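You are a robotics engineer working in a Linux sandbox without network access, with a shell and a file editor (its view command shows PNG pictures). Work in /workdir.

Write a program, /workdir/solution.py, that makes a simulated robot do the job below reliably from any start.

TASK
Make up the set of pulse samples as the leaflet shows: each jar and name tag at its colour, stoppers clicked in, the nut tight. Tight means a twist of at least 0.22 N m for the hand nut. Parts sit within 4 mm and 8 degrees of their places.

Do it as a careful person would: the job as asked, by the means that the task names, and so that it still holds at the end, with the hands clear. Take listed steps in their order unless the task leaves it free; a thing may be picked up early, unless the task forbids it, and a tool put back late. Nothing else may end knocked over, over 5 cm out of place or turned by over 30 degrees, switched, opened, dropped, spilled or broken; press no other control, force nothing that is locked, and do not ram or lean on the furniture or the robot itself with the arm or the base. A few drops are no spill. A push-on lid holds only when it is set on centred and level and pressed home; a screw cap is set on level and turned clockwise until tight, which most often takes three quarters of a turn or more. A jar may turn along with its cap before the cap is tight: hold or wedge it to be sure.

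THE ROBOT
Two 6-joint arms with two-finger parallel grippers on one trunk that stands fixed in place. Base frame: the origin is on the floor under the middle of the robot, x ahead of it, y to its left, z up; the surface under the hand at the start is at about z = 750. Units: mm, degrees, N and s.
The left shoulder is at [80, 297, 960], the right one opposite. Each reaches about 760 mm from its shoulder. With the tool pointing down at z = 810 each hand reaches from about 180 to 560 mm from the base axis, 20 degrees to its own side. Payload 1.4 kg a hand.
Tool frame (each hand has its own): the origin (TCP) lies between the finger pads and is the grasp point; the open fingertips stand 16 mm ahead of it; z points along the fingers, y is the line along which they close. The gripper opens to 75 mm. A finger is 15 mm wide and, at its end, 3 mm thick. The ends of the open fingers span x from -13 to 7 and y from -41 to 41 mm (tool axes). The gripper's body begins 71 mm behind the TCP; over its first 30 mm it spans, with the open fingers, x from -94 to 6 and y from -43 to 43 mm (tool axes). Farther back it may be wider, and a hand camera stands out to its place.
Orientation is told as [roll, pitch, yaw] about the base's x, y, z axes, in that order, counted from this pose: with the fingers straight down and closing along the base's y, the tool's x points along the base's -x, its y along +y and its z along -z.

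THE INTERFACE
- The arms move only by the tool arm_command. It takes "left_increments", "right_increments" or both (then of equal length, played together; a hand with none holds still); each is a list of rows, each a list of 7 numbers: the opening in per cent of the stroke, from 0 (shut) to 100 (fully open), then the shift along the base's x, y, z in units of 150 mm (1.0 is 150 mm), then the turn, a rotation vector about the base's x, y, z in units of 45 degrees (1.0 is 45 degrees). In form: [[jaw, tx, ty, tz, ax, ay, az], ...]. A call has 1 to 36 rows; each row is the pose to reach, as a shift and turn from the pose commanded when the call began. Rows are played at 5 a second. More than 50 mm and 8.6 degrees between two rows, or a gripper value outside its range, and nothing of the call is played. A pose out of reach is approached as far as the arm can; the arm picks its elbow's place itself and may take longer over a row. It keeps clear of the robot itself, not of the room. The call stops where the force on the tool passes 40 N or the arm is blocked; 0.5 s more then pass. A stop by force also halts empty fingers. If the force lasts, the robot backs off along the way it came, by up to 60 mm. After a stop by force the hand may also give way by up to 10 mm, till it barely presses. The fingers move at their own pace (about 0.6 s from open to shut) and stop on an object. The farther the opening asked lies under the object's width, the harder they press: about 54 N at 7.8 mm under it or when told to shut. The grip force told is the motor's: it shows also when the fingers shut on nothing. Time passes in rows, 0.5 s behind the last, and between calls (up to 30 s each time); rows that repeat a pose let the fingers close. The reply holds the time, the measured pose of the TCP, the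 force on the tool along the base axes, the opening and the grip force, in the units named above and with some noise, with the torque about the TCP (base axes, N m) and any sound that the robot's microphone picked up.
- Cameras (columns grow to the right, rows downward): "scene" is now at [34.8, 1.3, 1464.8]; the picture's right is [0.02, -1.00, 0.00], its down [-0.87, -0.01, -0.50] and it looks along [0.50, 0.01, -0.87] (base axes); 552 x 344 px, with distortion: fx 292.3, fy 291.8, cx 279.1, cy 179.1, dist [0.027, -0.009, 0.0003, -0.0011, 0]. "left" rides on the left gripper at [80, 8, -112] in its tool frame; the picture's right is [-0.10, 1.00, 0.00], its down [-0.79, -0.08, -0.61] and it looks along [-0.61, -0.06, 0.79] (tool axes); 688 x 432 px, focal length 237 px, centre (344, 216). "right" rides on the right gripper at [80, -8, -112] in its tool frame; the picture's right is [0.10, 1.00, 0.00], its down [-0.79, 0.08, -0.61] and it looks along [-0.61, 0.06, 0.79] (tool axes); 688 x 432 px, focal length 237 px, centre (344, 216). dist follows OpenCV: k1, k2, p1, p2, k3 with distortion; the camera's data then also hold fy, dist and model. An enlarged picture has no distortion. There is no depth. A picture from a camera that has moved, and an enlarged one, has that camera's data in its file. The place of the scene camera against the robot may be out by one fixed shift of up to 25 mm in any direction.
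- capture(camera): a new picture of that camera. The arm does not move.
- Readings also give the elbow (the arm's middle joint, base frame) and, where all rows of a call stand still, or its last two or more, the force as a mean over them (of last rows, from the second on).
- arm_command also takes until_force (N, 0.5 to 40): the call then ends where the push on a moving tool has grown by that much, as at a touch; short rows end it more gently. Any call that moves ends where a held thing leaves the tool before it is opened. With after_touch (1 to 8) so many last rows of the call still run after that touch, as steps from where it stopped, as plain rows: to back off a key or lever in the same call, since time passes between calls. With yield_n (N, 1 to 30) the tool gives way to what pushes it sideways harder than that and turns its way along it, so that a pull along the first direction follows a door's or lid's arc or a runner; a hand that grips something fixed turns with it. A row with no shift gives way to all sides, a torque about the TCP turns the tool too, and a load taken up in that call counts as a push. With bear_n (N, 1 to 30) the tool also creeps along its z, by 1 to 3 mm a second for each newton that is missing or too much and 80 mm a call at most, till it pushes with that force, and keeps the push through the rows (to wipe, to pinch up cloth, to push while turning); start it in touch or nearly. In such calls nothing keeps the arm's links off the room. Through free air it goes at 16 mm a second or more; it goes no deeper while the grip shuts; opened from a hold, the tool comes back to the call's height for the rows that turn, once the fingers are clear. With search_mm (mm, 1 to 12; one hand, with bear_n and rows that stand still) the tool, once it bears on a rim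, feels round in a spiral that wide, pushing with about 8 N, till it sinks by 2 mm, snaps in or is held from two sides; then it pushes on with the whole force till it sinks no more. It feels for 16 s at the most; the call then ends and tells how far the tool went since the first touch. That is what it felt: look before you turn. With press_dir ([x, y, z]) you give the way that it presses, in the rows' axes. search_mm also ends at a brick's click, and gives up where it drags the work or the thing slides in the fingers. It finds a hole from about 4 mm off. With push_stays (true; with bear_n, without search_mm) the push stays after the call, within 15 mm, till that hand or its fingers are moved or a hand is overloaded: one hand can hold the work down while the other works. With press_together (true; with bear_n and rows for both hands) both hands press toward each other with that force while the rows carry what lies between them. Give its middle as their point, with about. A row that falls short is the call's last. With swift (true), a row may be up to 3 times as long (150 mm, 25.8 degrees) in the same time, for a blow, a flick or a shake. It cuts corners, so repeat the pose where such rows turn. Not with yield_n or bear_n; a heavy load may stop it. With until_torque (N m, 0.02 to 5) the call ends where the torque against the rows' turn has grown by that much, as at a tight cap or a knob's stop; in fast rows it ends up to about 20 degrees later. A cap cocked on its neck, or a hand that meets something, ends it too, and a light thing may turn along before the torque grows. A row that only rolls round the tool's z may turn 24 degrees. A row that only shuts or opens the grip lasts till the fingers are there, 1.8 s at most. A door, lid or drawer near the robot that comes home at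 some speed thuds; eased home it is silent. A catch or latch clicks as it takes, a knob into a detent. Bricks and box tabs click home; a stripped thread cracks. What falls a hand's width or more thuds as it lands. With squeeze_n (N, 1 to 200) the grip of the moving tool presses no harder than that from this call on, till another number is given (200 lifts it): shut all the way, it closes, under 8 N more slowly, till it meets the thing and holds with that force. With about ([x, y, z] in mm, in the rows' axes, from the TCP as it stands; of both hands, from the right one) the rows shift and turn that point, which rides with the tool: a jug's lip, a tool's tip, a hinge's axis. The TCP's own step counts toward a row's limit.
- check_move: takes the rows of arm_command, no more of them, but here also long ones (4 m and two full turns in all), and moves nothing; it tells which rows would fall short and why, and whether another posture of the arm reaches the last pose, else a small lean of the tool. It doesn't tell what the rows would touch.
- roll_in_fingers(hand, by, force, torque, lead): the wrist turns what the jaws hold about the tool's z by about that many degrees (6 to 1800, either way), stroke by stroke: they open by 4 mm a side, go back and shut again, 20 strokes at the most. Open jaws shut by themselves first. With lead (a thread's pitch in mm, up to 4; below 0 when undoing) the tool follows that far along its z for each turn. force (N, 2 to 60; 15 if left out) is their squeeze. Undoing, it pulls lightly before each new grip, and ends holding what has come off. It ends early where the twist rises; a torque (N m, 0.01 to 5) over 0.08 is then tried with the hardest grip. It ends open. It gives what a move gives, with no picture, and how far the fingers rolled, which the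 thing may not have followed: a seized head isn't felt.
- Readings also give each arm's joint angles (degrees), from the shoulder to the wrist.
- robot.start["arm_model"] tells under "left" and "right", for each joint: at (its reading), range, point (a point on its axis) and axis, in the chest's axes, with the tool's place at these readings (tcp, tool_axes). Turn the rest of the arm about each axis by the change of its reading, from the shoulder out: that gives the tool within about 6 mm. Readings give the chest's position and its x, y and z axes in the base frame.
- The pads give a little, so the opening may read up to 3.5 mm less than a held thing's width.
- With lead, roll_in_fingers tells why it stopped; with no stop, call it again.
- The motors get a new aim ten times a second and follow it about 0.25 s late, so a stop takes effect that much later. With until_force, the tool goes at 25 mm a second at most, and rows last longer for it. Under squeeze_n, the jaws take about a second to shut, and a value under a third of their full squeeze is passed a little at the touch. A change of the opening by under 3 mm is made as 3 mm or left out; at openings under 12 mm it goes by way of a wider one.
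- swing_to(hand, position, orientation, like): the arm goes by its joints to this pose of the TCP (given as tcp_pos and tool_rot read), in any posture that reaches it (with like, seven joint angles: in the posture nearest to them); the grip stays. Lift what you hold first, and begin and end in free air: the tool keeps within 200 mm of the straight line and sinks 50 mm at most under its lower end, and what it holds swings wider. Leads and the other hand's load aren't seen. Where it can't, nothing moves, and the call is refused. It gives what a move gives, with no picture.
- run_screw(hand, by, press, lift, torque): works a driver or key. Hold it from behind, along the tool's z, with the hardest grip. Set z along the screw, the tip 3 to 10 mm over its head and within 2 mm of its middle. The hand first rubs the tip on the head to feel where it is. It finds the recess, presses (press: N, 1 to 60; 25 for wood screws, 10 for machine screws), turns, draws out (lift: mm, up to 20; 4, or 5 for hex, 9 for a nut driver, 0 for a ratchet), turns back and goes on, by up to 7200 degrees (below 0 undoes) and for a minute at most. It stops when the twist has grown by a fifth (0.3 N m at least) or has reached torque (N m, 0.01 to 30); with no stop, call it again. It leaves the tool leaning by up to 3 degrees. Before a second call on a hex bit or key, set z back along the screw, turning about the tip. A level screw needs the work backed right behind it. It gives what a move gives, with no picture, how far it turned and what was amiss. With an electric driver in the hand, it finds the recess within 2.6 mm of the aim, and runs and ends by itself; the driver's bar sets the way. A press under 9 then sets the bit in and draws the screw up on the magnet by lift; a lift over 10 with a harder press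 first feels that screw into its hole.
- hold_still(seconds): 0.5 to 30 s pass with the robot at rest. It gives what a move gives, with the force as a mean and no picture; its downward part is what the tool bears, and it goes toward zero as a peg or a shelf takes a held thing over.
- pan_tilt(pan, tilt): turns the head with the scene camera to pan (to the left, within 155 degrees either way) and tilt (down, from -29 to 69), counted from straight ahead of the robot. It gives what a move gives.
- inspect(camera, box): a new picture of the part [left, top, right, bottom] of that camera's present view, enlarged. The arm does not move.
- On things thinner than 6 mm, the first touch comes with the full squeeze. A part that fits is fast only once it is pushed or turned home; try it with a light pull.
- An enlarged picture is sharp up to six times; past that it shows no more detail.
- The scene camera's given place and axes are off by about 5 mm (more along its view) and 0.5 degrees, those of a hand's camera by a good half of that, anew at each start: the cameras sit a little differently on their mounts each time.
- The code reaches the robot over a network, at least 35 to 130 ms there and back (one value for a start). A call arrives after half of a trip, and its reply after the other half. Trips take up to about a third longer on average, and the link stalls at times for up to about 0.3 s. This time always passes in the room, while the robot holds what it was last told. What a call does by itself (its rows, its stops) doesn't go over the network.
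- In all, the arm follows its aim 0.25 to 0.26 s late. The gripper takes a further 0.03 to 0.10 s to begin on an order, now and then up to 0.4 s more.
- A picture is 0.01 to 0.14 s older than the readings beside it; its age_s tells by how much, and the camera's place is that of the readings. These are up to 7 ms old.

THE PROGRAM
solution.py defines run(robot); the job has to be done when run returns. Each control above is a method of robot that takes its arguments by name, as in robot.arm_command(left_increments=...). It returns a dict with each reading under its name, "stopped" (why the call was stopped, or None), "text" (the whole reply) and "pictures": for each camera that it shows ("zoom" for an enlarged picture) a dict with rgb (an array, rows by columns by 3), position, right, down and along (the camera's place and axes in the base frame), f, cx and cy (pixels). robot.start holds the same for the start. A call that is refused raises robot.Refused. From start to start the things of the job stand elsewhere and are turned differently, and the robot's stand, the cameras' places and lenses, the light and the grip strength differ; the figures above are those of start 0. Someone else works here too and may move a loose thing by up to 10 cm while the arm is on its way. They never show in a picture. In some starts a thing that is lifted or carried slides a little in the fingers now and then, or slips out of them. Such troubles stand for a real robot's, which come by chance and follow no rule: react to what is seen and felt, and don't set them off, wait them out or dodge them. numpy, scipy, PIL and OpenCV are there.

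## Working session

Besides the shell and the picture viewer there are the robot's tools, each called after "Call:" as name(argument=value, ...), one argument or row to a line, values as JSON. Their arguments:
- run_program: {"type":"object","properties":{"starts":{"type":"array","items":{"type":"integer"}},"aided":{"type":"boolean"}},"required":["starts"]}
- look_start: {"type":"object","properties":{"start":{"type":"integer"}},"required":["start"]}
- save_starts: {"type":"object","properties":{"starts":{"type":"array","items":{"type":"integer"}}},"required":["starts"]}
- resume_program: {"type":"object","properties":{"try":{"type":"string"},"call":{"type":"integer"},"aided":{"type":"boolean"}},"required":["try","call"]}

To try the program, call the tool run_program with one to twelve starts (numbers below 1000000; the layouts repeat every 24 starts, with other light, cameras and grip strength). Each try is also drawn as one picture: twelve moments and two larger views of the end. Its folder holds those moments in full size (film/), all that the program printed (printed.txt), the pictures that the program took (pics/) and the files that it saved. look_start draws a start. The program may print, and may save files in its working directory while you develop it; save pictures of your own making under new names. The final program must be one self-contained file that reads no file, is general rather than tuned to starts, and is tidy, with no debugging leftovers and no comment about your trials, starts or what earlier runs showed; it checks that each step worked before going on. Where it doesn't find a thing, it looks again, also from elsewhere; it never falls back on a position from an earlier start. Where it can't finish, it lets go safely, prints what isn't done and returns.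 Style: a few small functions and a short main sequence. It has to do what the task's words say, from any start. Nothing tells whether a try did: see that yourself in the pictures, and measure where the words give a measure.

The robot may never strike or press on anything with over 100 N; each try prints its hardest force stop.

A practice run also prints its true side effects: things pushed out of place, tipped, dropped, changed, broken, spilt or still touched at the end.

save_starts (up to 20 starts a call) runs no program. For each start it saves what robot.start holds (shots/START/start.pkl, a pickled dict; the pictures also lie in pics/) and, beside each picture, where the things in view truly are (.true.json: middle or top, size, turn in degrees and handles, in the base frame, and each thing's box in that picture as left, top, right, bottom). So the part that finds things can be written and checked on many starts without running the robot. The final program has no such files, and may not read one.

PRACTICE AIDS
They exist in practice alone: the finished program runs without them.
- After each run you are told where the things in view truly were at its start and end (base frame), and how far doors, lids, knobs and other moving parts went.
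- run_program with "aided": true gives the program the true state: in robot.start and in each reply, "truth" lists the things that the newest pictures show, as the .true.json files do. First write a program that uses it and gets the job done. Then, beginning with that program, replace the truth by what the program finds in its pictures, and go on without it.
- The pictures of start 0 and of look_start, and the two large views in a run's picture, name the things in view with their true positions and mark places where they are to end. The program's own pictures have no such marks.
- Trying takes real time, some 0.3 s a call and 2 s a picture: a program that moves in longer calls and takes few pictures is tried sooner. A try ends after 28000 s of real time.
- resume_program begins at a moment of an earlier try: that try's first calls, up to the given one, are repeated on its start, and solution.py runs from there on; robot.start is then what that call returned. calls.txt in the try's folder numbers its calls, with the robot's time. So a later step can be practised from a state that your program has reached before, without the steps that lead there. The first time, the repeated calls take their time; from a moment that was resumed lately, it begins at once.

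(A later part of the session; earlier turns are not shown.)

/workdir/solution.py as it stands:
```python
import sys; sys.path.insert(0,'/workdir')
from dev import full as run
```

Call:
run_program(
  starts=[265,266,268,269,270,271,273,274,275,276,277,279],
)

```text
start 265: the program ran to its end; ended at 1553 s after 674 calls; force stops 0; side effects: none; picture: runs/052_start265/film.png
truly, at the start (base frame, mm): black sample jar middle [431.0, 472.0, 781.0], turned -164.0 degrees; black name tag middle [539.0, 151.0, 772.0], turned -92.0 degrees; red sample jar middle [314.0, 271.0, 781.0], turned -141.0 degrees; red name tag middle [546.0, -96.0, 772.0], turned -89.0 degrees; green sample jar middle [464.0, 398.0, 781.0], turned -153.0 degrees; green name tag middle [542.0, 217.0, 772.0], turned -92.0 degrees; yellow sample jar middle [599.0, 534.0, 781.0], turned 170.0 degrees; yellow name tag middle [544.0, 283.0, 772.0], turned -92.0 degrees; white sample jar middle [326.0, 441.0, 781.0], turned -118.0 degrees; white name tag middle [545.0, 36.0, 772.0], turned -89.0 degrees; orange sample jar middle [290.0, 527.0, 781.0], turned -27.0 degrees; orange name tag middle [545.0, -30.0, 772.0], turned -89.0 degrees; keeper bar middle [613.0, 15.0, 769.0], turned -89.0 degrees; small stopper middle [297.0, -299.0, 765.0], turned 50.0 degrees; small stopper middle [472.0, -304.0, 765.0], turned -13.0 degrees; small stopper middle [354.0, -198.0, 765.0], turned 165.0 degrees
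truly, at the end (base frame, mm): black sample jar middle [461.0, 262.0, 789.0], turned 166.0 degrees; black name tag middle [414.0, 262.0, 776.0], turned -90.0 degrees; red sample jar middle [461.0, 195.0, 789.0], turned -170.0 degrees; red name tag middle [414.0, 195.0, 776.0], turned -91.0 degrees; green sample jar middle [460.0, 129.0, 789.0], turned 122.0 degrees; green name tag middle [414.0, 130.0, 776.0], turned -90.0 degrees; yellow sample jar middle [461.0, 30.0, 789.0], turned 48.0 degrees; yellow name tag middle [414.0, 30.0, 776.0], turned -90.0 degrees; white sample jar middle [461.0, -37.0, 789.0], turned 160.0 degrees; white name tag middle [414.0, -37.0, 776.0], turned -90.0 degrees; orange sample jar middle [460.0, -103.0, 789.0], turned -133.0 degrees; orange name tag middle [414.0, -102.0, 776.0], turned -90.0 degrees; keeper bar middle [461.0, 81.0, 829.0], turned -90.0 degrees; small stopper middle [460.0, -103.0, 826.0], turned 31.0 degrees; small stopper middle [460.0, 129.0, 826.0], turned 67.0 degrees; small stopper middle [461.0, -37.0, 826.0], turned 179.0 degrees
Setback: the red jar is not where it was
Setback: the orange name tag is not where it was
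Setback: the orange name tag is not where it was
The set is made up; the wrist read 0.56 N m against the nut.
real 2398s calls 674

start 266: the program ran to its end; ended at 1496 s after 647 calls; force stops 0; side effects: none; picture: runs/052_start266/film.png
truly, at the start (base frame, mm): black sample jar middle [486.0, 386.0, 781.0], turned -95.0 degrees; black name tag middle [545.0, 86.0, 772.0], turned -90.0 degrees; red sample jar middle [344.0, 157.0, 781.0], turned -127.0 degrees; red name tag middle [559.0, -167.0, 772.0], turned -84.0 degrees; green sample jar middle [407.0, 316.0, 781.0], turned -152.0 degrees; green name tag middle [545.0, 152.0, 772.0], turned -90.0 degrees; yellow sample jar middle [415.0, 392.0, 781.0], turned 156.0 degrees; yellow name tag middle [545.0, 218.0, 772.0], turned -90.0 degrees; white sample jar middle [312.0, 387.0, 781.0], turned 34.0 degrees; white name tag middle [546.0, -35.0, 772.0], turned -84.0 degrees; orange sample jar middle [514.0, 456.0, 781.0], turned -160.0 degrees; orange name tag middle [552.0, -101.0, 772.0], turned -84.0 degrees; keeper bar middle [629.0, 19.0, 769.0], turned -88.0 degrees; small stopper middle [360.0, -326.0, 765.0], turned 166.0 degrees; small stopper middle [314.0, -448.0, 765.0], turned 53.0 degrees; small stopper middle [385.0, -248.0, 765.0], turned 76.0 degrees
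truly, at the end (base frame, mm): black sample jar middle [459.0, 212.0, 789.0], turned -105.0 degrees; black name tag middle [414.0, 211.0, 776.0], turned -90.0 degrees; red sample jar middle [461.0, 146.0, 789.0], turned -121.0 degrees; red name tag middle [415.0, 146.0, 776.0], turned -90.0 degrees; green sample jar middle [461.0, 79.0, 789.0], turned 136.0 degrees; green name tag middle [414.0, 80.0, 776.0], turned -90.0 degrees; yellow sample jar middle [460.0, -20.0, 789.0], turned 99.0 degrees; yellow name tag middle [414.0, -21.0, 776.0], turned -90.0 degrees; white sample jar middle [461.0, -86.0, 789.0], turned -134.0 degrees; white name tag middle [414.0, -86.0, 776.0], turned -90.0 degrees; orange sample jar middle [459.0, -153.0, 789.0], turned 99.0 degrees; orange name tag middle [414.0, -152.0, 776.0], turned -90.0 degrees; keeper bar middle [461.0, 30.0, 829.0], turned -90.0 degrees; small stopper middle [461.0, -86.0, 826.0], turned -161.0 degrees; small stopper middle [459.0, -153.0, 826.0], turned 119.0 degrees; small stopper middle [460.0, -20.0, 826.0], turned 102.0 degrees
Setback: a move of the left arm fell short: stopped in row 5 (left hand): the held thing left the tool; the commanded pose is now the measured one
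Setback: the fingers have not got the stopper of the red jar (opening 0.0 mm)
The set is made up; the wrist read 0.53 N m against the nut.
real 2171s calls 647

start 268: the program ran to its end; ended at 1615 s after 642 calls; force stops 0; side effects: none; picture: runs/052_start268/film.png
truly, at the start (base frame, mm): black sample jar middle [434.0, 487.0, 781.0], turned -80.0 degrees; black name tag middle [550.0, 173.0, 772.0], turned -93.0 degrees; red sample jar middle [353.0, 362.0, 781.0], turned 156.0 degrees; red name tag middle [539.0, -94.0, 772.0], turned -95.0 degrees; green sample jar middle [505.0, 442.0, 781.0], turned -111.0 degrees; green name tag middle [554.0, 239.0, 772.0], turned -93.0 degrees; yellow sample jar middle [604.0, 549.0, 781.0], turned 88.0 degrees; yellow name tag middle [558.0, 305.0, 772.0], turned -93.0 degrees; white sample jar middle [327.0, 476.0, 781.0], turned 150.0 degrees; white name tag middle [552.0, 37.0, 772.0], turned -95.0 degrees; orange sample jar middle [374.0, 625.0, 781.0], turned -28.0 degrees; orange name tag middle [546.0, -28.0, 772.0], turned -95.0 degrees; keeper bar middle [623.0, 123.0, 769.0], turned -91.0 degrees; small stopper middle [386.0, -229.0, 765.0], turned -88.0 degrees; small stopper middle [416.0, -361.0, 765.0], turned 113.0 degrees; small stopper middle [514.0, -231.0, 765.0], turned 158.0 degrees
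truly, at the end (base frame, mm): black sample jar middle [459.0, 312.0, 789.0], turned -101.0 degrees; black name tag middle [413.0, 312.0, 776.0], turned -90.0 degrees; red sample jar middle [459.0, 245.0, 789.0], turned 136.0 degrees; red name tag middle [413.0, 246.0, 776.0], turned -90.0 degrees; green sample jar middle [458.0, 180.0, 789.0], turned 155.0 degrees; green name tag middle [413.0, 179.0, 776.0], turned -90.0 degrees; yellow sample jar middle [458.0, 80.0, 789.0], turned -9.0 degrees; yellow name tag middle [413.0, 79.0, 776.0], turned -90.0 degrees; white sample jar middle [458.0, 14.0, 789.0], turned 80.0 degrees; white name tag middle [413.0, 13.0, 776.0], turned -91.0 degrees; orange sample jar middle [459.0, -53.0, 789.0], turned -115.0 degrees; orange name tag middle [413.0, -53.0, 776.0], turned -90.0 degrees; keeper bar middle [458.0, 129.0, 829.0], turned -90.0 degrees; small stopper middle [459.0, -53.0, 826.0], turned -70.0 degrees; small stopper middle [458.0, 14.0, 826.0], turned 160.0 degrees; small stopper middle [458.0, 180.0, 826.0], turned -124.0 degrees
The set is made up; the wrist read 0.54 N m against the nut.
real 2394s calls 642

start 269: the program ran to its end; ended at 912 s after 514 calls; force stops 0; side effects: none; picture: runs/052_start269/film.png
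truly, at the start (base frame, mm): black sample jar middle [495.0, 351.0, 781.0], turned -167.0 degrees; black name tag middle [545.0, 19.0, 772.0], turned -87.0 degrees; red sample jar middle [217.0, 179.0, 781.0], turned -129.0 degrees; red name tag middle [559.0, -224.0, 772.0], turned -87.0 degrees; green sample jar middle [494.0, 274.0, 781.0], turned -174.0 degrees; green name tag middle [542.0, 84.0, 772.0], turned -87.0 degrees; yellow sample jar middle [460.0, 473.0, 781.0], turned 62.0 degrees; yellow name tag middle [538.0, 150.0, 772.0], turned -87.0 degrees; white sample jar middle [417.0, 300.0, 781.0], turned -133.0 degrees; white name tag middle [552.0, -92.0, 772.0], turned -87.0 degrees; orange sample jar middle [279.0, 380.0, 781.0], turned -7.0 degrees; orange name tag middle [555.0, -158.0, 772.0], turned -87.0 degrees; keeper bar middle [626.0, -27.0, 769.0], turned -87.0 degrees; small stopper middle [593.0, -309.0, 765.0], turned -139.0 degrees; small stopper middle [429.0, -372.0, 765.0], turned 109.0 degrees; small stopper middle [366.0, -315.0, 765.0], turned 72.0 degrees
truly, at the end (base frame, mm): black sample jar middle [460.0, 167.0, 789.0], turned 167.0 degrees; black name tag middle [545.0, 19.0, 772.0], turned -87.0 degrees; red sample jar middle [182.0, 67.0, 781.0], turned -149.0 degrees; red name tag middle [559.0, -224.0, 772.0], turned -87.0 degrees; green sample jar middle [462.0, 37.0, 789.0], turned 110.0 degrees; green name tag middle [542.0, 84.0, 772.0], turned -87.0 degrees; yellow sample jar middle [463.0, -63.0, 789.0], turned -34.0 degrees; yellow name tag middle [538.0, 150.0, 772.0], turned -87.0 degrees; white sample jar middle [462.0, -130.0, 789.0], turned 146.0 degrees; white name tag middle [552.0, -92.0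, 772.0], turned -87.0 degrees; orange sample jar middle [463.0, -194.0, 789.0], turned -163.0 degrees; orange name tag middle [555.0, -158.0, 772.0], turned -87.0 degrees; keeper bar middle [626.0, -27.0, 769.0], turned -87.0 degrees; small stopper middle [593.0, -309.0, 765.0], turned -139.0 degrees; small stopper middle [429.0, -372.0, 765.0], turned 109.0 degrees; small stopper middle [366.0, -315.0, 765.0], turned 72.0 degrees
Setback: the red jar is not where it was
Setback: the white jar is not in the hand
Setback: the white jar is not in the hand
Setback: the white jar is not where it was
Setback: the white jar is not where it was
Setback: the white jar is not where it was
Setback: not found or not in reach: red jar, white jar
Setback: not found or not in reach: red jar, white jar
Setback: the white jar is not where it was
Not done: red jar, white jar, stopper of the black jar, stopper of the red jar, stopper of the green jar, stopper of the yellow jar, stopper of the white jar, stopper of the orange jar, black name tag, red name tag, green name tag, yellow name tag, white name tag, orange name tag, keeper bar, hand nut, tightening the nut
real 1475s calls 514

start 270: the program ran to its end; ended at 613 s after 367 calls; force stops 0; side effects: none; picture: runs/052_start270/film.png
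truly, at the start (base frame, mm): black sample jar middle [533.0, 375.0, 781.0], turned -5.0 degrees; black name tag middle [547.0, 91.0, 772.0], turned -93.0 degrees; red sample jar middle [301.0, 219.0, 781.0], turned -96.0 degrees; red name tag middle [556.0, -177.0, 772.0], turned -91.0 degrees; green sample jar middle [463.0, 323.0, 781.0], turned -76.0 degrees; green name tag middle [551.0, 157.0, 772.0], turned -93.0 degrees; yellow sample jar middle [648.0, 483.0, 781.0], turned 111.0 degrees; yellow name tag middle [555.0, 223.0, 772.0], turned -93.0 degrees; white sample jar middle [385.0, 318.0, 781.0], turned -30.0 degrees; white name tag middle [559.0, -45.0, 772.0], turned -91.0 degrees; orange sample jar middle [391.0, 494.0, 781.0], turned 162.0 degrees; orange name tag middle [557.0, -111.0, 772.0], turned -91.0 degrees; keeper bar middle [645.0, -9.0, 769.0], turned -93.0 degrees; small stopper middle [312.0, -299.0, 765.0], turned -76.0 degrees; small stopper middle [445.0, -523.0, 765.0], turned -112.0 degrees; small stopper middle [554.0, -282.0, 765.0], turned -125.0 degrees
truly, at the end (base frame, mm): black sample jar middle [460.0, 213.0, 789.0], turned -22.0 degrees; black name tag middle [547.0, 91.0, 772.0], turned -93.0 degrees; red sample jar middle [460.0, 146.0, 789.0], turned -68.0 degrees; red name tag middle [556.0, -177.0, 772.0], turned -91.0 degrees; green sample jar middle [459.0, 80.0, 789.0], turned 6.0 degrees; green name tag middle [551.0, 157.0, 772.0], turned -93.0 degrees; yellow sample jar middle [460.0, -19.0, 789.0], turned 11.0 degrees; yellow name tag middle [555.0, 223.0, 772.0], turned -93.0 degrees; white sample jar middle [461.0, -87.0, 789.0], turned -77.0 degrees; white name tag middle [559.0, -45.0, 772.0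], turned -91.0 degrees; orange sample jar middle [460.0, -152.0, 789.0], turned 49.0 degrees; orange name tag middle [557.0, -111.0, 772.0], turned -91.0 degrees; keeper bar middle [645.0, -9.0, 769.0], turned -93.0 degrees; small stopper middle [312.0, -299.0, 765.0], turned -76.0 degrees; small stopper middle [445.0, -523.0, 765.0], turned -112.0 degrees; small stopper middle [554.0, -282.0, 765.0], turned -125.0 degrees
Setback: a move of the left arm fell short: stopped in row 6 (left hand): the held thing left the tool; the commanded pose is now the measured one
Setback: the black jar is not where it was
Setback: the green jar is not in the hand
Setback: not found or not in reach: green jar
Setback: not found or not in reach: green jar
Setback: not found or not in reach: green jar
Setback: not found or not in reach: green jar
Setback: not found or not in reach: green jar
Not done: green jar, stopper of the black jar, stopper of the red jar, stopper of the green jar, stopper of the yellow jar, stopper of the white jar, stopper of the orange jar, black name tag, red name tag, green name tag, yellow name tag, white name tag, orange name tag, keeper bar, hand nut, tightening the nut
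real 989s calls 367

start 271: the program ran to its end; ended at 1445 s after 611 calls; force stops 0; side effects: none; picture: runs/052_start271/film.png
truly, at the start (base frame, mm): black sample jar middle [576.0, 281.0, 781.0], turned -179.0 degrees; black name tag middle [531.0, -34.0, 772.0], turned -89.0 degrees; red sample jar middle [326.0, 172.0, 781.0], turned -77.0 degrees; red name tag middle [532.0, -254.0, 772.0], turned -91.0 degrees; green sample jar middle [428.0, 198.0, 781.0], turned -179.0 degrees; green name tag middle [530.0, 32.0, 772.0], turned -89.0 degrees; yellow sample jar middle [552.0, 384.0, 781.0], turned -85.0 degrees; yellow name tag middle [530.0, 98.0, 772.0], turned -89.0 degrees; white sample jar middle [406.0, 274.0, 781.0], turned -111.0 degrees; white name tag middle [535.0, -122.0, 772.0], turned -91.0 degrees; orange sample jar middle [312.0, 305.0, 781.0], turned -8.0 degrees; orange name tag middle [533.0, -188.0, 772.0], turned -91.0 degrees; keeper bar middle [606.0, -8.0, 769.0], turned -91.0 degrees; small stopper middle [319.0, -288.0, 765.0], turned 161.0 degrees; small stopper middle [300.0, -470.0, 765.0], turned -43.0 degrees; small stopper middle [354.0, -399.0, 765.0], turned -143.0 degrees
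truly, at the end (base frame, mm): black sample jar middle [461.0, 112.0, 789.0], turned 113.0 degrees; black name tag middle [414.0, 113.0, 776.0], turned -90.0 degrees; red sample jar middle [460.0, 45.0, 789.0], turned -84.0 degrees; red name tag middle [414.0, 46.0, 776.0], turned -90.0 degrees; green sample jar middle [459.0, -20.0, 789.0], turned 129.0 degrees; green name tag middle [414.0, -20.0, 776.0], turned -90.0 degrees; yellow sample jar middle [460.0, -119.0, 789.0], turned -128.0 degrees; yellow name tag middle [413.0, -119.0, 776.0], turned -90.0 degrees; white sample jar middle [460.0, -185.0, 789.0], turned -163.0 degrees; white name tag middle [414.0, -186.0, 776.0], turned -90.0 degrees; orange sample jar middle [458.0, -252.0, 789.0], turned -94.0 degrees; orange name tag middle [414.0, -252.0, 776.0], turned -90.0 degrees; keeper bar middle [460.0, -70.0, 829.0], turned -90.0 degrees; small stopper middle [458.0, -252.0, 826.0], turned 120.0 degrees; small stopper middle [460.0, -185.0, 826.0], turned 24.0 degrees; small stopper middle [460.0, -119.0, 826.0], turned -99.0 degrees
The set is made up; the wrist read 0.58 N m against the nut.
real 2100s calls 611

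start 273: the program ran to its end; ended at 1346 s after 570 calls; force stops 0; side effects: none; picture: runs/052_start273/film.png
truly, at the start (base frame, mm): black sample jar middle [468.0, 325.0, 781.0], turned -173.0 degrees; black name tag middle [540.0, 40.0, 772.0], turned -95.0 degrees; red sample jar middle [349.0, 130.0, 781.0], turned 159.0 degrees; red name tag middle [545.0, -195.0, 772.0], turned -90.0 degrees; green sample jar middle [481.0, 257.0, 781.0], turned -178.0 degrees; green name tag middle [546.0, 106.0, 772.0], turned -95.0 degrees; yellow sample jar middle [573.0, 498.0, 781.0], turned 44.0 degrees; yellow name tag middle [551.0, 171.0, 772.0], turned -95.0 degrees; white sample jar middle [324.0, 365.0, 781.0], turned -18.0 degrees; white name tag middle [545.0, -63.0, 772.0], turned -90.0 degrees; orange sample jar middle [418.0, 508.0, 781.0], turned 158.0 degrees; orange name tag middle [545.0, -129.0, 772.0], turned -90.0 degrees; keeper bar middle [625.0, -57.0, 769.0], turned -86.0 degrees; small stopper middle [355.0, -345.0, 765.0], turned 21.0 degrees; small stopper middle [276.0, -439.0, 765.0], turned 180.0 degrees; small stopper middle [448.0, -326.0, 765.0], turned 7.0 degrees
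truly, at the end (base frame, mm): black sample jar middle [461.0, 162.0, 789.0], turned 179.0 degrees; black name tag middle [414.0, 162.0, 776.0], turned -90.0 degrees; red sample jar middle [461.0, 95.0, 789.0], turned 163.0 degrees; red name tag middle [415.0, 96.0, 776.0], turned -90.0 degrees; green sample jar middle [460.0, 29.0, 789.0], turned 108.0 degrees; green name tag middle [415.0, 30.0, 776.0], turned -90.0 degrees; yellow sample jar middle [460.0, -71.0, 789.0], turned -37.0 degrees; yellow name tag middle [414.0, -71.0, 776.0], turned -90.0 degrees; white sample jar middle [459.0, -137.0, 789.0], turned -110.0 degrees; white name tag middle [414.0, -136.0, 776.0], turned -91.0 degrees; orange sample jar middle [460.0, -203.0, 789.0], turned 113.0 degrees; orange name tag middle [414.0, -202.0, 776.0], turned -90.0 degrees; keeper bar middle [461.0, -20.0, 829.0], turned -90.0 degrees; small stopper middle [459.0, -137.0, 826.0], turned 53.0 degrees; small stopper middle [460.0, -203.0, 826.0], turned -88.0 degrees; small stopper middle [460.0, -71.0, 826.0], turned 41.0 degrees
The set is made up; the wrist read 0.56 N m against the nut.
real 2133s calls 570

start 274: the program ran to its end; ended at 1412 s after 582 calls; force stops 0; side effects: none; picture: runs/052_start274/film.png
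truly, at the start (base frame, mm): black name tag middle [535.0, 103.0, 772.0], turned -98.0 degrees; red sample jar middle [318.0, 285.0, 781.0], turned -32.0 degrees; red name tag middle [556.0, -161.0, 772.0], turned -83.0 degrees; green sample jar middle [448.0, 320.0, 781.0], turned -32.0 degrees; green name tag middle [544.0, 169.0, 772.0], turned -98.0 degrees; yellow sample jar middle [583.0, 560.0, 781.0], turned 68.0 degrees; yellow name tag middle [553.0, 234.0, 772.0], turned -98.0 degrees; white sample jar middle [339.0, 371.0, 781.0], turned 121.0 degrees; white name tag middle [541.0, -30.0, 772.0], turned -83.0 degrees; orange sample jar middle [453.0, 533.0, 781.0], turned -26.0 degrees; orange name tag middle [549.0, -95.0, 772.0], turned -83.0 degrees; keeper bar middle [629.0, 48.0, 769.0], turned -92.0 degrees; small stopper middle [318.0, -375.0, 765.0], turned -158.0 degrees; small stopper middle [424.0, -548.0, 765.0], turned 27.0 degrees; small stopper middle [485.0, -338.0, 765.0], turned 165.0 degrees; small stopper middle [412.0, -431.0, 765.0], turned 28.0 degrees
truly, at the end (base frame, mm): black sample jar middle [460.0, 212.0, 789.0], turned 33.0 degrees; black name tag middle [413.0, 212.0, 776.0], turned -90.0 degrees; red sample jar middle [459.0, 145.0, 789.0], turned -50.0 degrees; red name tag middle [414.0, 146.0, 776.0], turned -90.0 degrees; green sample jar middle [461.0, 79.0, 789.0], turned -110.0 degrees; green name tag middle [414.0, 80.0, 776.0], turned -90.0 degrees; yellow sample jar middle [459.0, -20.0, 789.0], turned -31.0 degrees; yellow name tag middle [414.0, -20.0, 776.0], turned -90.0 degrees; white sample jar middle [459.0, -86.0, 789.0], turned 47.0 degrees; white name tag middle [413.0, -86.0, 776.0],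 turned -91.0 degrees; orange sample jar middle [458.0, -152.0, 789.0], turned -154.0 degrees; orange name tag middle [414.0, -153.0, 776.0], turned -90.0 degrees; keeper bar middle [460.0, 30.0, 829.0], turned -90.0 degrees; small stopper middle [458.0, -152.0, 826.0], turned -90.0 degrees; small stopper middle [461.0, 79.0, 826.0], turned 106.0 degrees; small stopper middle [459.0, -20.0, 826.0], turned -155.0 degrees
The set is made up; the wrist read 0.55 N m against the nut.
real 2092s calls 582

start 275: the program ran to its end; ended at 1437 s after 609 calls; force stops 0; side effects: none; picture: runs/052_start275/film.png
truly, at the start (base frame, mm): black sample jar middle [543.0, 516.0, 781.0], turned 143.0 degrees; black name tag middle [537.0, 159.0, 772.0], turned -90.0 degrees; red sample jar middle [322.0, 300.0, 781.0], turned 121.0 degrees; red name tag middle [547.0, -79.0, 772.0], turned -94.0 degrees; green name tag middle [537.0, 225.0, 772.0], turned -90.0 degrees; yellow sample jar middle [493.0, 614.0, 781.0], turned 111.0 degrees; yellow name tag middle [538.0, 291.0, 772.0], turned -90.0 degrees; white sample jar middle [400.0, 462.0, 781.0], turned 30.0 degrees; white name tag middle [557.0, 53.0, 772.0], turned -94.0 degrees; orange sample jar middle [332.0, 595.0, 781.0], turned 78.0 degrees; orange name tag middle [552.0, -13.0, 772.0], turned -94.0 degrees; keeper bar middle [650.0, 64.0, 769.0], turned -87.0 degrees; small stopper middle [267.0, -212.0, 765.0], turned 16.0 degrees; small stopper middle [366.0, -283.0, 765.0], turned -33.0 degrees; small stopper middle [450.0, -247.0, 765.0], turned -73.0 degrees; small stopper middle [487.0, -325.0, 765.0], turned -40.0 degrees
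truly, at the end (base frame, mm): black sample jar middle [460.0, 312.0, 789.0], turned 166.0 degrees; black name tag middle [414.0, 312.0, 776.0], turned -90.0 degrees; red sample jar middle [460.0, 245.0, 789.0], turned 113.0 degrees; red name tag middle [415.0, 246.0, 776.0], turned -90.0 degrees; green sample jar middle [460.0, 178.0, 789.0], turned 108.0 degrees; green name tag middle [414.0, 179.0, 776.0], turned -91.0 degrees; yellow sample jar middle [459.0, 79.0, 789.0], turned 15.0 degrees; yellow name tag middle [414.0, 80.0, 776.0], turned -90.0 degrees; white sample jar middle [459.0, 14.0, 789.0], turned -33.0 degrees; white name tag middle [414.0, 14.0, 776.0], turned -90.0 degrees; orange sample jar middle [459.0, -53.0, 789.0], turned -13.0 degrees; orange name tag middle [413.0, -53.0, 776.0], turned -90.0 degrees; keeper bar middle [460.0, 130.0, 829.0], turned -90.0 degrees; small stopper middle [459.0, -53.0, 826.0], turned -22.0 degrees; small stopper middle [459.0, 14.0, 826.0], turned 3.0 degrees; small stopper middle [460.0, 178.0, 826.0], turned 5.0 degrees
The set is made up; the wrist read 0.53 N m against the nut.
real 2127s calls 609

start 276: the program ran to its end; ended at 1487 s after 605 calls; force stops 0; side effects: none; picture: runs/052_start276/film.png
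truly, at the start (base frame, mm): black sample jar middle [575.0, 236.0, 781.0], turned 173.0 degrees; black name tag middle [550.0, -16.0, 772.0], turned -88.0 degrees; red sample jar middle [411.0, 202.0, 781.0], turned 174.0 degrees; red name tag middle [549.0, -243.0, 772.0], turned -92.0 degrees; green sample jar middle [485.0, 250.0, 781.0], turned 167.0 degrees; green name tag middle [548.0, 50.0, 772.0], turned -88.0 degrees; yellow sample jar middle [443.0, 326.0, 781.0], turned -84.0 degrees; yellow name tag middle [546.0, 116.0, 772.0], turned -88.0 degrees; white sample jar middle [311.0, 187.0, 781.0], turned 116.0 degrees; white name tag middle [555.0, -111.0, 772.0], turned -92.0 degrees; orange sample jar middle [267.0, 376.0, 781.0], turned 31.0 degrees; orange name tag middle [552.0, -177.0, 772.0], turned -92.0 degrees; keeper bar middle [620.0, -74.0, 769.0], turned -89.0 degrees; small stopper middle [211.0, -382.0, 765.0], turned 69.0 degrees; small stopper middle [302.0, -479.0, 765.0], turned -46.0 degrees; small stopper middle [342.0, -354.0, 765.0], turned -29.0 degrees
truly, at the end (base frame, mm): black sample jar middle [460.0, 111.0, 789.0], turned 110.0 degrees; black name tag middle [415.0, 112.0, 776.0], turned -90.0 degrees; red sample jar middle [460.0, 46.0, 789.0], turned 156.0 degrees; red name tag middle [415.0, 46.0, 776.0], turned -90.0 degrees; green sample jar middle [460.0, -21.0, 789.0], turned 87.0 degrees; green name tag middle [415.0, -20.0, 776.0], turned -90.0 degrees; yellow sample jar middle [460.0, -120.0, 789.0], turned -122.0 degrees; yellow name tag middle [415.0, -120.0, 776.0], turned -90.0 degrees; white sample jar middle [460.0, -185.0, 789.0], turned 100.0 degrees; white name tag middle [415.0, -186.0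, 776.0], turned -90.0 degrees; orange sample jar middle [459.0, -253.0, 789.0], turned -131.0 degrees; orange name tag middle [414.0, -252.0, 776.0], turned -90.0 degrees; keeper bar middle [461.0, -71.0, 829.0], turned -90.0 degrees; small stopper middle [459.0, -253.0, 826.0], turned 43.0 degrees; small stopper middle [460.0, -120.0, 826.0], turned 32.0 degrees; small stopper middle [460.0, -185.0, 826.0], turned -3.0 degrees
The set is made up; the wrist read 0.58 N m against the nut.
real 2218s calls 605

start 277: the program ran to its end; ended at 1436 s after 626 calls; force stops 0; side effects: none; picture: runs/052_start277/film.png
truly, at the start (base frame, mm): black sample jar middle [527.0, 325.0, 781.0], turned 172.0 degrees; black name tag middle [538.0, 0.0, 772.0], turned -89.0 degrees; red sample jar middle [312.0, 218.0, 781.0], turned -158.0 degrees; red name tag middle [543.0, -300.0, 772.0], turned -85.0 degrees; green sample jar middle [504.0, 221.0, 781.0], turned 154.0 degrees; green name tag middle [537.0, 66.0, 772.0], turned -89.0 degrees; yellow sample jar middle [455.0, 452.0, 781.0], turned -176.0 degrees; yellow name tag middle [535.0, 132.0, 772.0], turned -89.0 degrees; white sample jar middle [397.0, 217.0, 781.0], turned -174.0 degrees; white name tag middle [531.0, -169.0, 772.0], turned -85.0 degrees; orange sample jar middle [349.0, 350.0, 781.0], turned -18.0 degrees; orange name tag middle [537.0, -234.0, 772.0], turned -85.0 degrees; keeper bar middle [610.0, -182.0, 769.0], turned -88.0 degrees; small stopper middle [283.0, -362.0, 765.0], turned 177.0 degrees; small stopper middle [303.0, -464.0, 765.0], turned 176.0 degrees; small stopper middle [397.0, -428.0, 765.0], turned 170.0 degrees
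truly, at the end (base frame, mm): black sample jar middle [462.0, 113.0, 789.0], turned 114.0 degrees; black name tag middle [415.0, 113.0, 776.0], turned -90.0 degrees; red sample jar middle [460.0, 46.0, 789.0], turned -172.0 degrees; red name tag middle [415.0, 46.0, 776.0], turned -90.0 degrees; green sample jar middle [461.0, -19.0, 789.0], turned 94.0 degrees; green name tag middle [415.0, -19.0, 776.0], turned -90.0 degrees; yellow sample jar middle [461.0, -119.0, 789.0], turned 130.0 degrees; yellow name tag middle [415.0, -120.0, 776.0], turned -89.0 degrees; white sample jar middle [460.0, -185.0, 789.0], turned 140.0 degrees; white name tag middle [415.0, -186.0, 776.0], turned -90.0 degrees; orange sample jar middle [461.0, -252.0, 789.0], turned -124.0 degrees; orange name tag middle [415.0, -251.0, 776.0], turned -90.0 degrees; keeper bar middle [460.0, -69.0, 829.0], turned -90.0 degrees; small stopper middle [461.0, -252.0, 826.0], turned -115.0 degrees; small stopper middle [460.0, -185.0, 826.0], turned -118.0 degrees; small stopper middle [461.0, -119.0, 826.0], turned -145.0 degrees
The set is made up; the wrist read 0.54 N m against the nut.
real 2112s calls 626

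start 279: the program ran to its end; ended at 1507 s after 639 calls; force stops 0; side effects: none; picture: runs/052_start279/film.png
truly, at the start (base frame, mm): black sample jar middle [461.0, 537.0, 781.0], turned -68.0 degrees; black name tag middle [533.0, 173.0, 772.0], turned -91.0 degrees; red sample jar middle [320.0, 439.0, 781.0], turned 31.0 degrees; red name tag middle [556.0, -60.0, 772.0], turned -92.0 degrees; green sample jar middle [607.0, 413.0, 781.0], turned 155.0 degrees; green name tag middle [534.0, 239.0, 772.0], turned -91.0 degrees; yellow sample jar middle [541.0, 576.0, 781.0], turned 10.0 degrees; yellow name tag middle [535.0, 305.0, 772.0], turned -91.0 degrees; white sample jar middle [261.0, 533.0, 781.0], turned 112.0 degrees; white name tag middle [560.0, 72.0, 772.0], turned -92.0 degrees; orange sample jar middle [357.0, 661.0, 781.0], turned 157.0 degrees; orange name tag middle [558.0, 6.0, 772.0], turned -92.0 degrees; keeper bar middle [619.0, 130.0, 769.0], turned -90.0 degrees; small stopper middle [349.0, -118.0, 765.0], turned -33.0 degrees; small stopper middle [288.0, -275.0, 765.0], turned -147.0 degrees; small stopper middle [416.0, -223.0, 765.0], turned -91.0 degrees
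truly, at the end (base frame, mm): black sample jar middle [460.0, 313.0, 789.0], turned -51.0 degrees; black name tag middle [414.0, 311.0, 776.0], turned -90.0 degrees; red sample jar middle [460.0, 245.0, 789.0], turned -5.0 degrees; red name tag middle [413.0, 246.0, 776.0], turned -90.0 degrees; green sample jar middle [460.0, 180.0, 789.0], turned -17.0 degrees; green name tag middle [414.0, 180.0, 776.0], turned -90.0 degrees; yellow sample jar middle [459.0, 79.0, 789.0], turned -76.0 degrees; yellow name tag middle [414.0, 80.0, 776.0], turned -90.0 degrees; white sample jar middle [459.0, 13.0, 789.0], turned 29.0 degrees; white name tag middle [413.0, 14.0, 776.0], turned -89.0 degrees; orange sample jar middle [460.0, -53.0, 789.0], turned 66.0 degrees; orange name tag middle [413.0, -52.0, 776.0], turned -90.0 degrees; keeper bar middle [460.0, 129.0, 829.0], turned -90.0 degrees; small stopper middle [459.0, 13.0, 826.0], turned -26.0 degrees; small stopper middle [460.0, -53.0, 826.0], turned -167.0 degrees; small stopper middle [459.0, 79.0, 826.0], turned -60.0 degrees
Setback: a move of the left arm fell short: stopped in row 8 (left hand): the held thing left the tool; the commanded pose is now the measured one
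The set is made up; the wrist read 0.51 N m against the nut.
real 2310s calls 639
```

```bash
cd /workdir; cp tmp/final_052.py solution.py; sed -n '42,$p' runs/052_start270/log.txt | grep -v "trim\|search .*tag\|search stop\|descend\|search keeper\|search hand" | cut -c1-170
```

```text
red jar left tilt 15 [292.01 217.57 750.  ] -> [451.51 145.48 757.5 ]
   [65] see red jar: 0.95 d[-0.39  0.34  1.31] r[-0.15  0.08  0.  ]
   [68] see red jar: 0.91 d[-0.18  0.8  -0.64] r[-0.04  0.04 -0.  ]
   at grip [ 0.64 -0.29  0.73]
   [72] held red jar: 0.92 d[-0.09  0.09  0.07] r[-0.25  0.01 -0.  ]
   tray [ 0.3  -0.09 -0.33  0.09  0.2  -0.07] 307
   hover error [ 1.52 -1.58  0.4 ] [ 0.19 -0.02 -0.05]
   sunk [-1.26  0.16 -2.98] [-0.08  0.34]
   rocked [-1.54  1.35 -4.81] [-0.65 -0.54]
   lowered [-0.8  -0.38  0.8 ]
   [80] see red jar: 0.87 d[-0.58  0.56  1.64] r[-0.06 -0.01  0.  ]
   rests [0.08 0.66 1.5 ]
CHECKPOINT 80 t=None
white jar left tilt 25 [375.66 316.56 750.  ] -> [452.15 -86.51 757.5 ]
   [82] see white jar: 0.88 d[-1.74  0.36  0.77] r[0.01 0.23 0.  ]
   [84] see white jar: 0.96 d[-0.09 -0.17 -0.99] r[-0.03  0.11 -0.  ]
   at grip [-0.59 -0.5   2.05]
   [89] held white jar: 0.88 d[0.14 0.29 0.64] r[ 0.08  0.06 -0.  ]
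   tray [-0.2  -0.12  0.22 -0.06  0.27 -0.01] 209
   hover error [-2.34 -1.02 -3.63] [ 0.06  0.58 -0.22]
   sunk [ 0.26  0.54 -1.47] [-0.65 -0.18]
   rocked [-0.63  1.35 -2.31] [ 0.02 -0.77]
   rocked [-0.59  0.91 -3.52] [-0.35 -0.02]
   lowered [-0.13 -0.64  1.58]
   [97] see white jar: 0.86 d[0.44 1.57 1.7 ] r[-0.    0.02  0.  ]
   rests [1.14 0.68 2.02]
CHECKPOINT 97 t=None
orange jar left tilt 15 [381.08 493.05 750.  ] -> [330. 148. 750.]
   [100] see orange jar: 0.95 d[-1.36  0.25  1.44] r[ 0.17  0.1  -0.  ]
   [102] see orange jar: 0.93 d[-0.18 -0.04 -0.81] r[0.04 0.06 0.  ]
   at grip [-0.25 -1.29  2.64]
   [106] held orange jar: 0.87 d[0.91 0.26 0.87] r[0.03 0.02 0.  ]
   hover error [-1.05 -1.01  1.23] [-0.31 -0.4   0.01]
   lowered [ 1.   -0.95  0.37]
   [110] see orange jar: 0.95 d[1.26 1.79 1.05] r[-0.12  0.1   0.  ]
   rests [1.98 0.95 1.05]
orange jar right tilt 15 [331.98 148.95 751.05] -> [ 452.33 -152.51  757.5 ]
   [117] see orange jar: 0.95 d[-0.96 -1.26  1.19] r[ 0.23 -0.18 -0.  ]
   [120] see orange jar: 0.90 d[-0.21  1.85 -1.34] r[ 0.2  -0.04 -0.  ]
   at grip [1.47 2.78 0.  ]
   [125] held orange jar: 0.93 d[-2.12  0.28  1.71] r[0.1  0.04 0.  ]
   tray [-0.07 -0.27 -0.3  -0.06  0.11  0.12] 176
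   hover error [ 1.53 -0.26  1.25] [ 0.14 -0.41  0.27]
   sunk [-1.64 -1.06 -3.37] [0.15 0.54]
   lowered [ 0.17  0.11 -1.54]
   [132] see orange jar: 0.90 d[-0.53  1.46  1.62] r[ 0.03 -0.13 -0.  ]
   rests [-0.39  1.11  1.5 ]
CHECKPOINT 132 t=None
green jar left tilt 15 [453.69 322.12 750.  ] -> [451.69  79.48 757.5 ]
   [137] see green jar: 0.91 d[-0.43  1.05  0.96] r[ 0.04  0.14 -0.  ]
   [139] see green jar: 0.93 d[-0.2  -0.16 -0.92] r[ 0.04  0.13 -0.  ]
   at grip [ 0.56 -0.73  3.69]
   [142] arm_command stopped=stopped in row 6 (left hand): the held thing left the tool; the commanded pose is now the measured one []
FAILED a move of the left arm fell short: stopped in row 6 (left hand): the held thing left the tool; the commanded pose is now the measured one
SETBACK a move of the left arm fell short: stopped in row 6 (left hand): the held thing left the tool; the commanded pose is now the measured one
   search green jar 0.19 [438.61 382.37 750.  ]
   search fallen green jar 0.82 (array([448.11, 393.91, 772.5 ]), np.float64(-3.1793278147865434))
   search yellow jar 0.71 [636.66 481.52 750.  ]
   search black jar 0.6 [523.85 373.95 750.  ]
black jar left tilt 15 [523.85 373.95 750.  ] -> [451.26 211.52 757.49]
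   [158] see black jar: 0.09 d[10.44 -9.92  0.61] r[0.03 0.01 0.  ]
FAILED the black jar is not where it was
SETBACK the black jar is not where it was
   search green jar 0.19 [439.69 383.61 750.  ]
   search fallen green jar 0.82 (array([448.28, 393.89, 772.5 ]), np.float64(-3.452018299384547))
   search yellow jar 0.71 [636.65 481.51 750.  ]
   search black jar 0.62 [564.34 409.36 750.  ]
black jar left tilt 20 [564.34 409.36 750.  ] -> [451.28 211.53 757.49]
   [174] see black jar: 0.97 d[0.07 0.69 0.71] r[0.05 0.17 0.  ]
   [176] see black jar: 0.96 d[-0.09 -0.02 -0.68] r[ 0.02  0.07 -0.  ]
   at grip [ 1.25 -0.39  4.46]
   [180] held black jar: 0.92 d[0.59 0.29 0.99] r[ 0.11 -0.04 -0.  ]
   tray [-0.11 -0.06 -0.3   0.17  0.15 -0.04] 175
   hover error [-0.49 -2.23  1.09] [ 0.23  0.   -0.  ]
   sunk [-0.98  1.24 -2.99] [-0.49 -0.91]
   rocked [-1.27  0.84 -5.43] [-1.44 -0.25]
   lowered [-1.35  0.99  0.37]
   [189] see black jar: 0.91 d[-1.14  2.31  0.94] r[-0.11  0.02  0.  ]
   rests [-1.25  2.24  1.19]
CHECKPOINT 189 t=None
yellow jar left tilt 35 [636.65 481.51 750.  ] -> [298.   0. 750.]
   [191] see yellow jar: 0.94 d[-0.11  0.39 -0.27] r[ 0.09  0.15 -0.  ]
   above [ 4.87  0.95 12.08]
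   above [-0.06 -0.9   2.83]
   [196] see yellow jar: 0.99 d[ 0.61 -0.41 -0.25] r[ 0.02  0.05 -0.  ]
   at grip [-1.55 -0.96 -0.19]
   [201] held yellow jar: 0.26 d[ 0.83 -0.09 -0.37] r[-0.15  0.03 -0.  ]
   [201] held yellow jar: 0.86 d[ 0.92 -0.05 -2.66] r[-0.36 -0.89  0.  ]
   hover error [-1.52 -2.7   5.63] [ 0.25 -0.19 -0.41]
   lowered [ 2.39 -0.91  0.36]
   [206] see yellow jar: 0.71 d[1.75 2.49 0.63] r[-0.12 -0.04 -0.  ]
   rests [ 2.98 -0.62  0.63]
yellow jar left tilt 15 [300.98  -0.62 750.63] -> [451.91 -20.47 757.48]
   [208] see yellow jar: 0.90 d[ 0.33 -0.68  0.79] r[0.01 0.06 0.  ]
   [210] see yellow jar: 0.88 d[-0.17  0.06 -0.73] r[-0.04  0.08 -0.  ]
   at grip [0.66 1.97 1.69]
   [215] held yellow jar: 0.78 d[0.55 0.03 0.71] r[-0.38 -0.07 -0.  ]
   tray [ 1.15 -0.31  0.4  -0.05  0.1   0.02] 121
   hover error [ 1.04  2.34 -3.57] [0.11 0.18 0.22]
   sunk [-0.6   0.99 -3.28] [-0.42 -0.19]
   lowered [-1.21  0.89  0.66]
   [224] see yellow jar: 0.85 d[-0.81 -0.3   1.54] r[-0.04 -0.09 -0.  ]
   rests [0.58 0.34 1.98]
CHECKPOINT 224 t=None
fallen green jar left tilt 30 [448.28 393.89 772.5 ] -> [534.  428.  787.4]
   [227] see fallen green jar: 1.00 d[ 0.64 -1.51  2.03] r[-0.07  0.    0.17]
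   above [-0.63  1.22 -1.82]
   [230] see fallen green jar: 1.00 d[-0.08 -0.12  0.11] r[-0.08 -0.    0.04]
   at grip [0.65 0.7  1.96]
   [234] held fallen green jar: 1.00 d[-0.18  1.13 -0.48] r[ 0.17 -0.   -0.26]
   hover error [ 2.52 -0.4   3.5 ] [-0.15 -0.67  0.05]
   lowered [-0.34  0.8  -2.52]
   [238] see green jar: 0.82 d[-0.09  2.44 -2.35] r[ 0.16  0.27 -0.  ]
   rests [ -0.72   2.33 -39.75]
green jar left tilt 15 [533.28 430.33 747.65] -> [451.64  79.53 757.48]
   [240] see green jar: 0.95 d[ 1.13 -0.8   3.17] r[0.01 0.   0.  ]
   [242] see green jar: 0.94 d[ 0.02 -0.06 -0.6 ] r[-0.02  0.03  0.  ]
   at grip [1.02 0.68 4.92]
   [247] held green jar: 0.40 d[0.8  0.63 0.02] r[0.59 0.01 0.  ]
   [247] held green jar: 0.82 d[  2.04   0.   -16.39] r[-0.24 -0.62 -0.  ]
FAILED the green jar is not in the hand
SETBACK the green jar is not in the hand
   search green jar 0.0 None
   search fallen green jar 0.0 None
   search green jar 0.0 None
   search fallen green jar 0.0 None
   search green jar 0.0 None
   search fallen green jar 0.0 None
SETBACK not found or not in reach: green jar
   search green jar 0.0 None
   search fallen green jar 0.0 None
   search green jar 0.0 None
   search fallen green jar 0.0 None
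   search green jar 0.0 None
   search fallen green jar 0.0 None
SETBACK not found or not in reach: green jar
   search green jar 0.0 None
   search fallen green jar 0.0 None
   search green jar 0.0 None
   search fallen green jar 0.0 None
   search green jar 0.0 None
   search fallen green jar 0.0 None
SETBACK not found or not in reach: green jar
   search green jar 0.0 None
   search fallen green jar 0.0 None
   search green jar 0.0 None
   search fallen green jar 0.0 None
   search green jar 0.0 None
   search fallen green jar 0.0 None
SETBACK not found or not in reach: green jar
   search green jar 0.0 None
   search fallen green jar 0.0 None
   search green jar 0.0 None
   search fallen green jar 0.0 None
   search green jar 0.0 None
   search fallen green jar 0.0 None
SETBACK not found or not in reach: green jar
```

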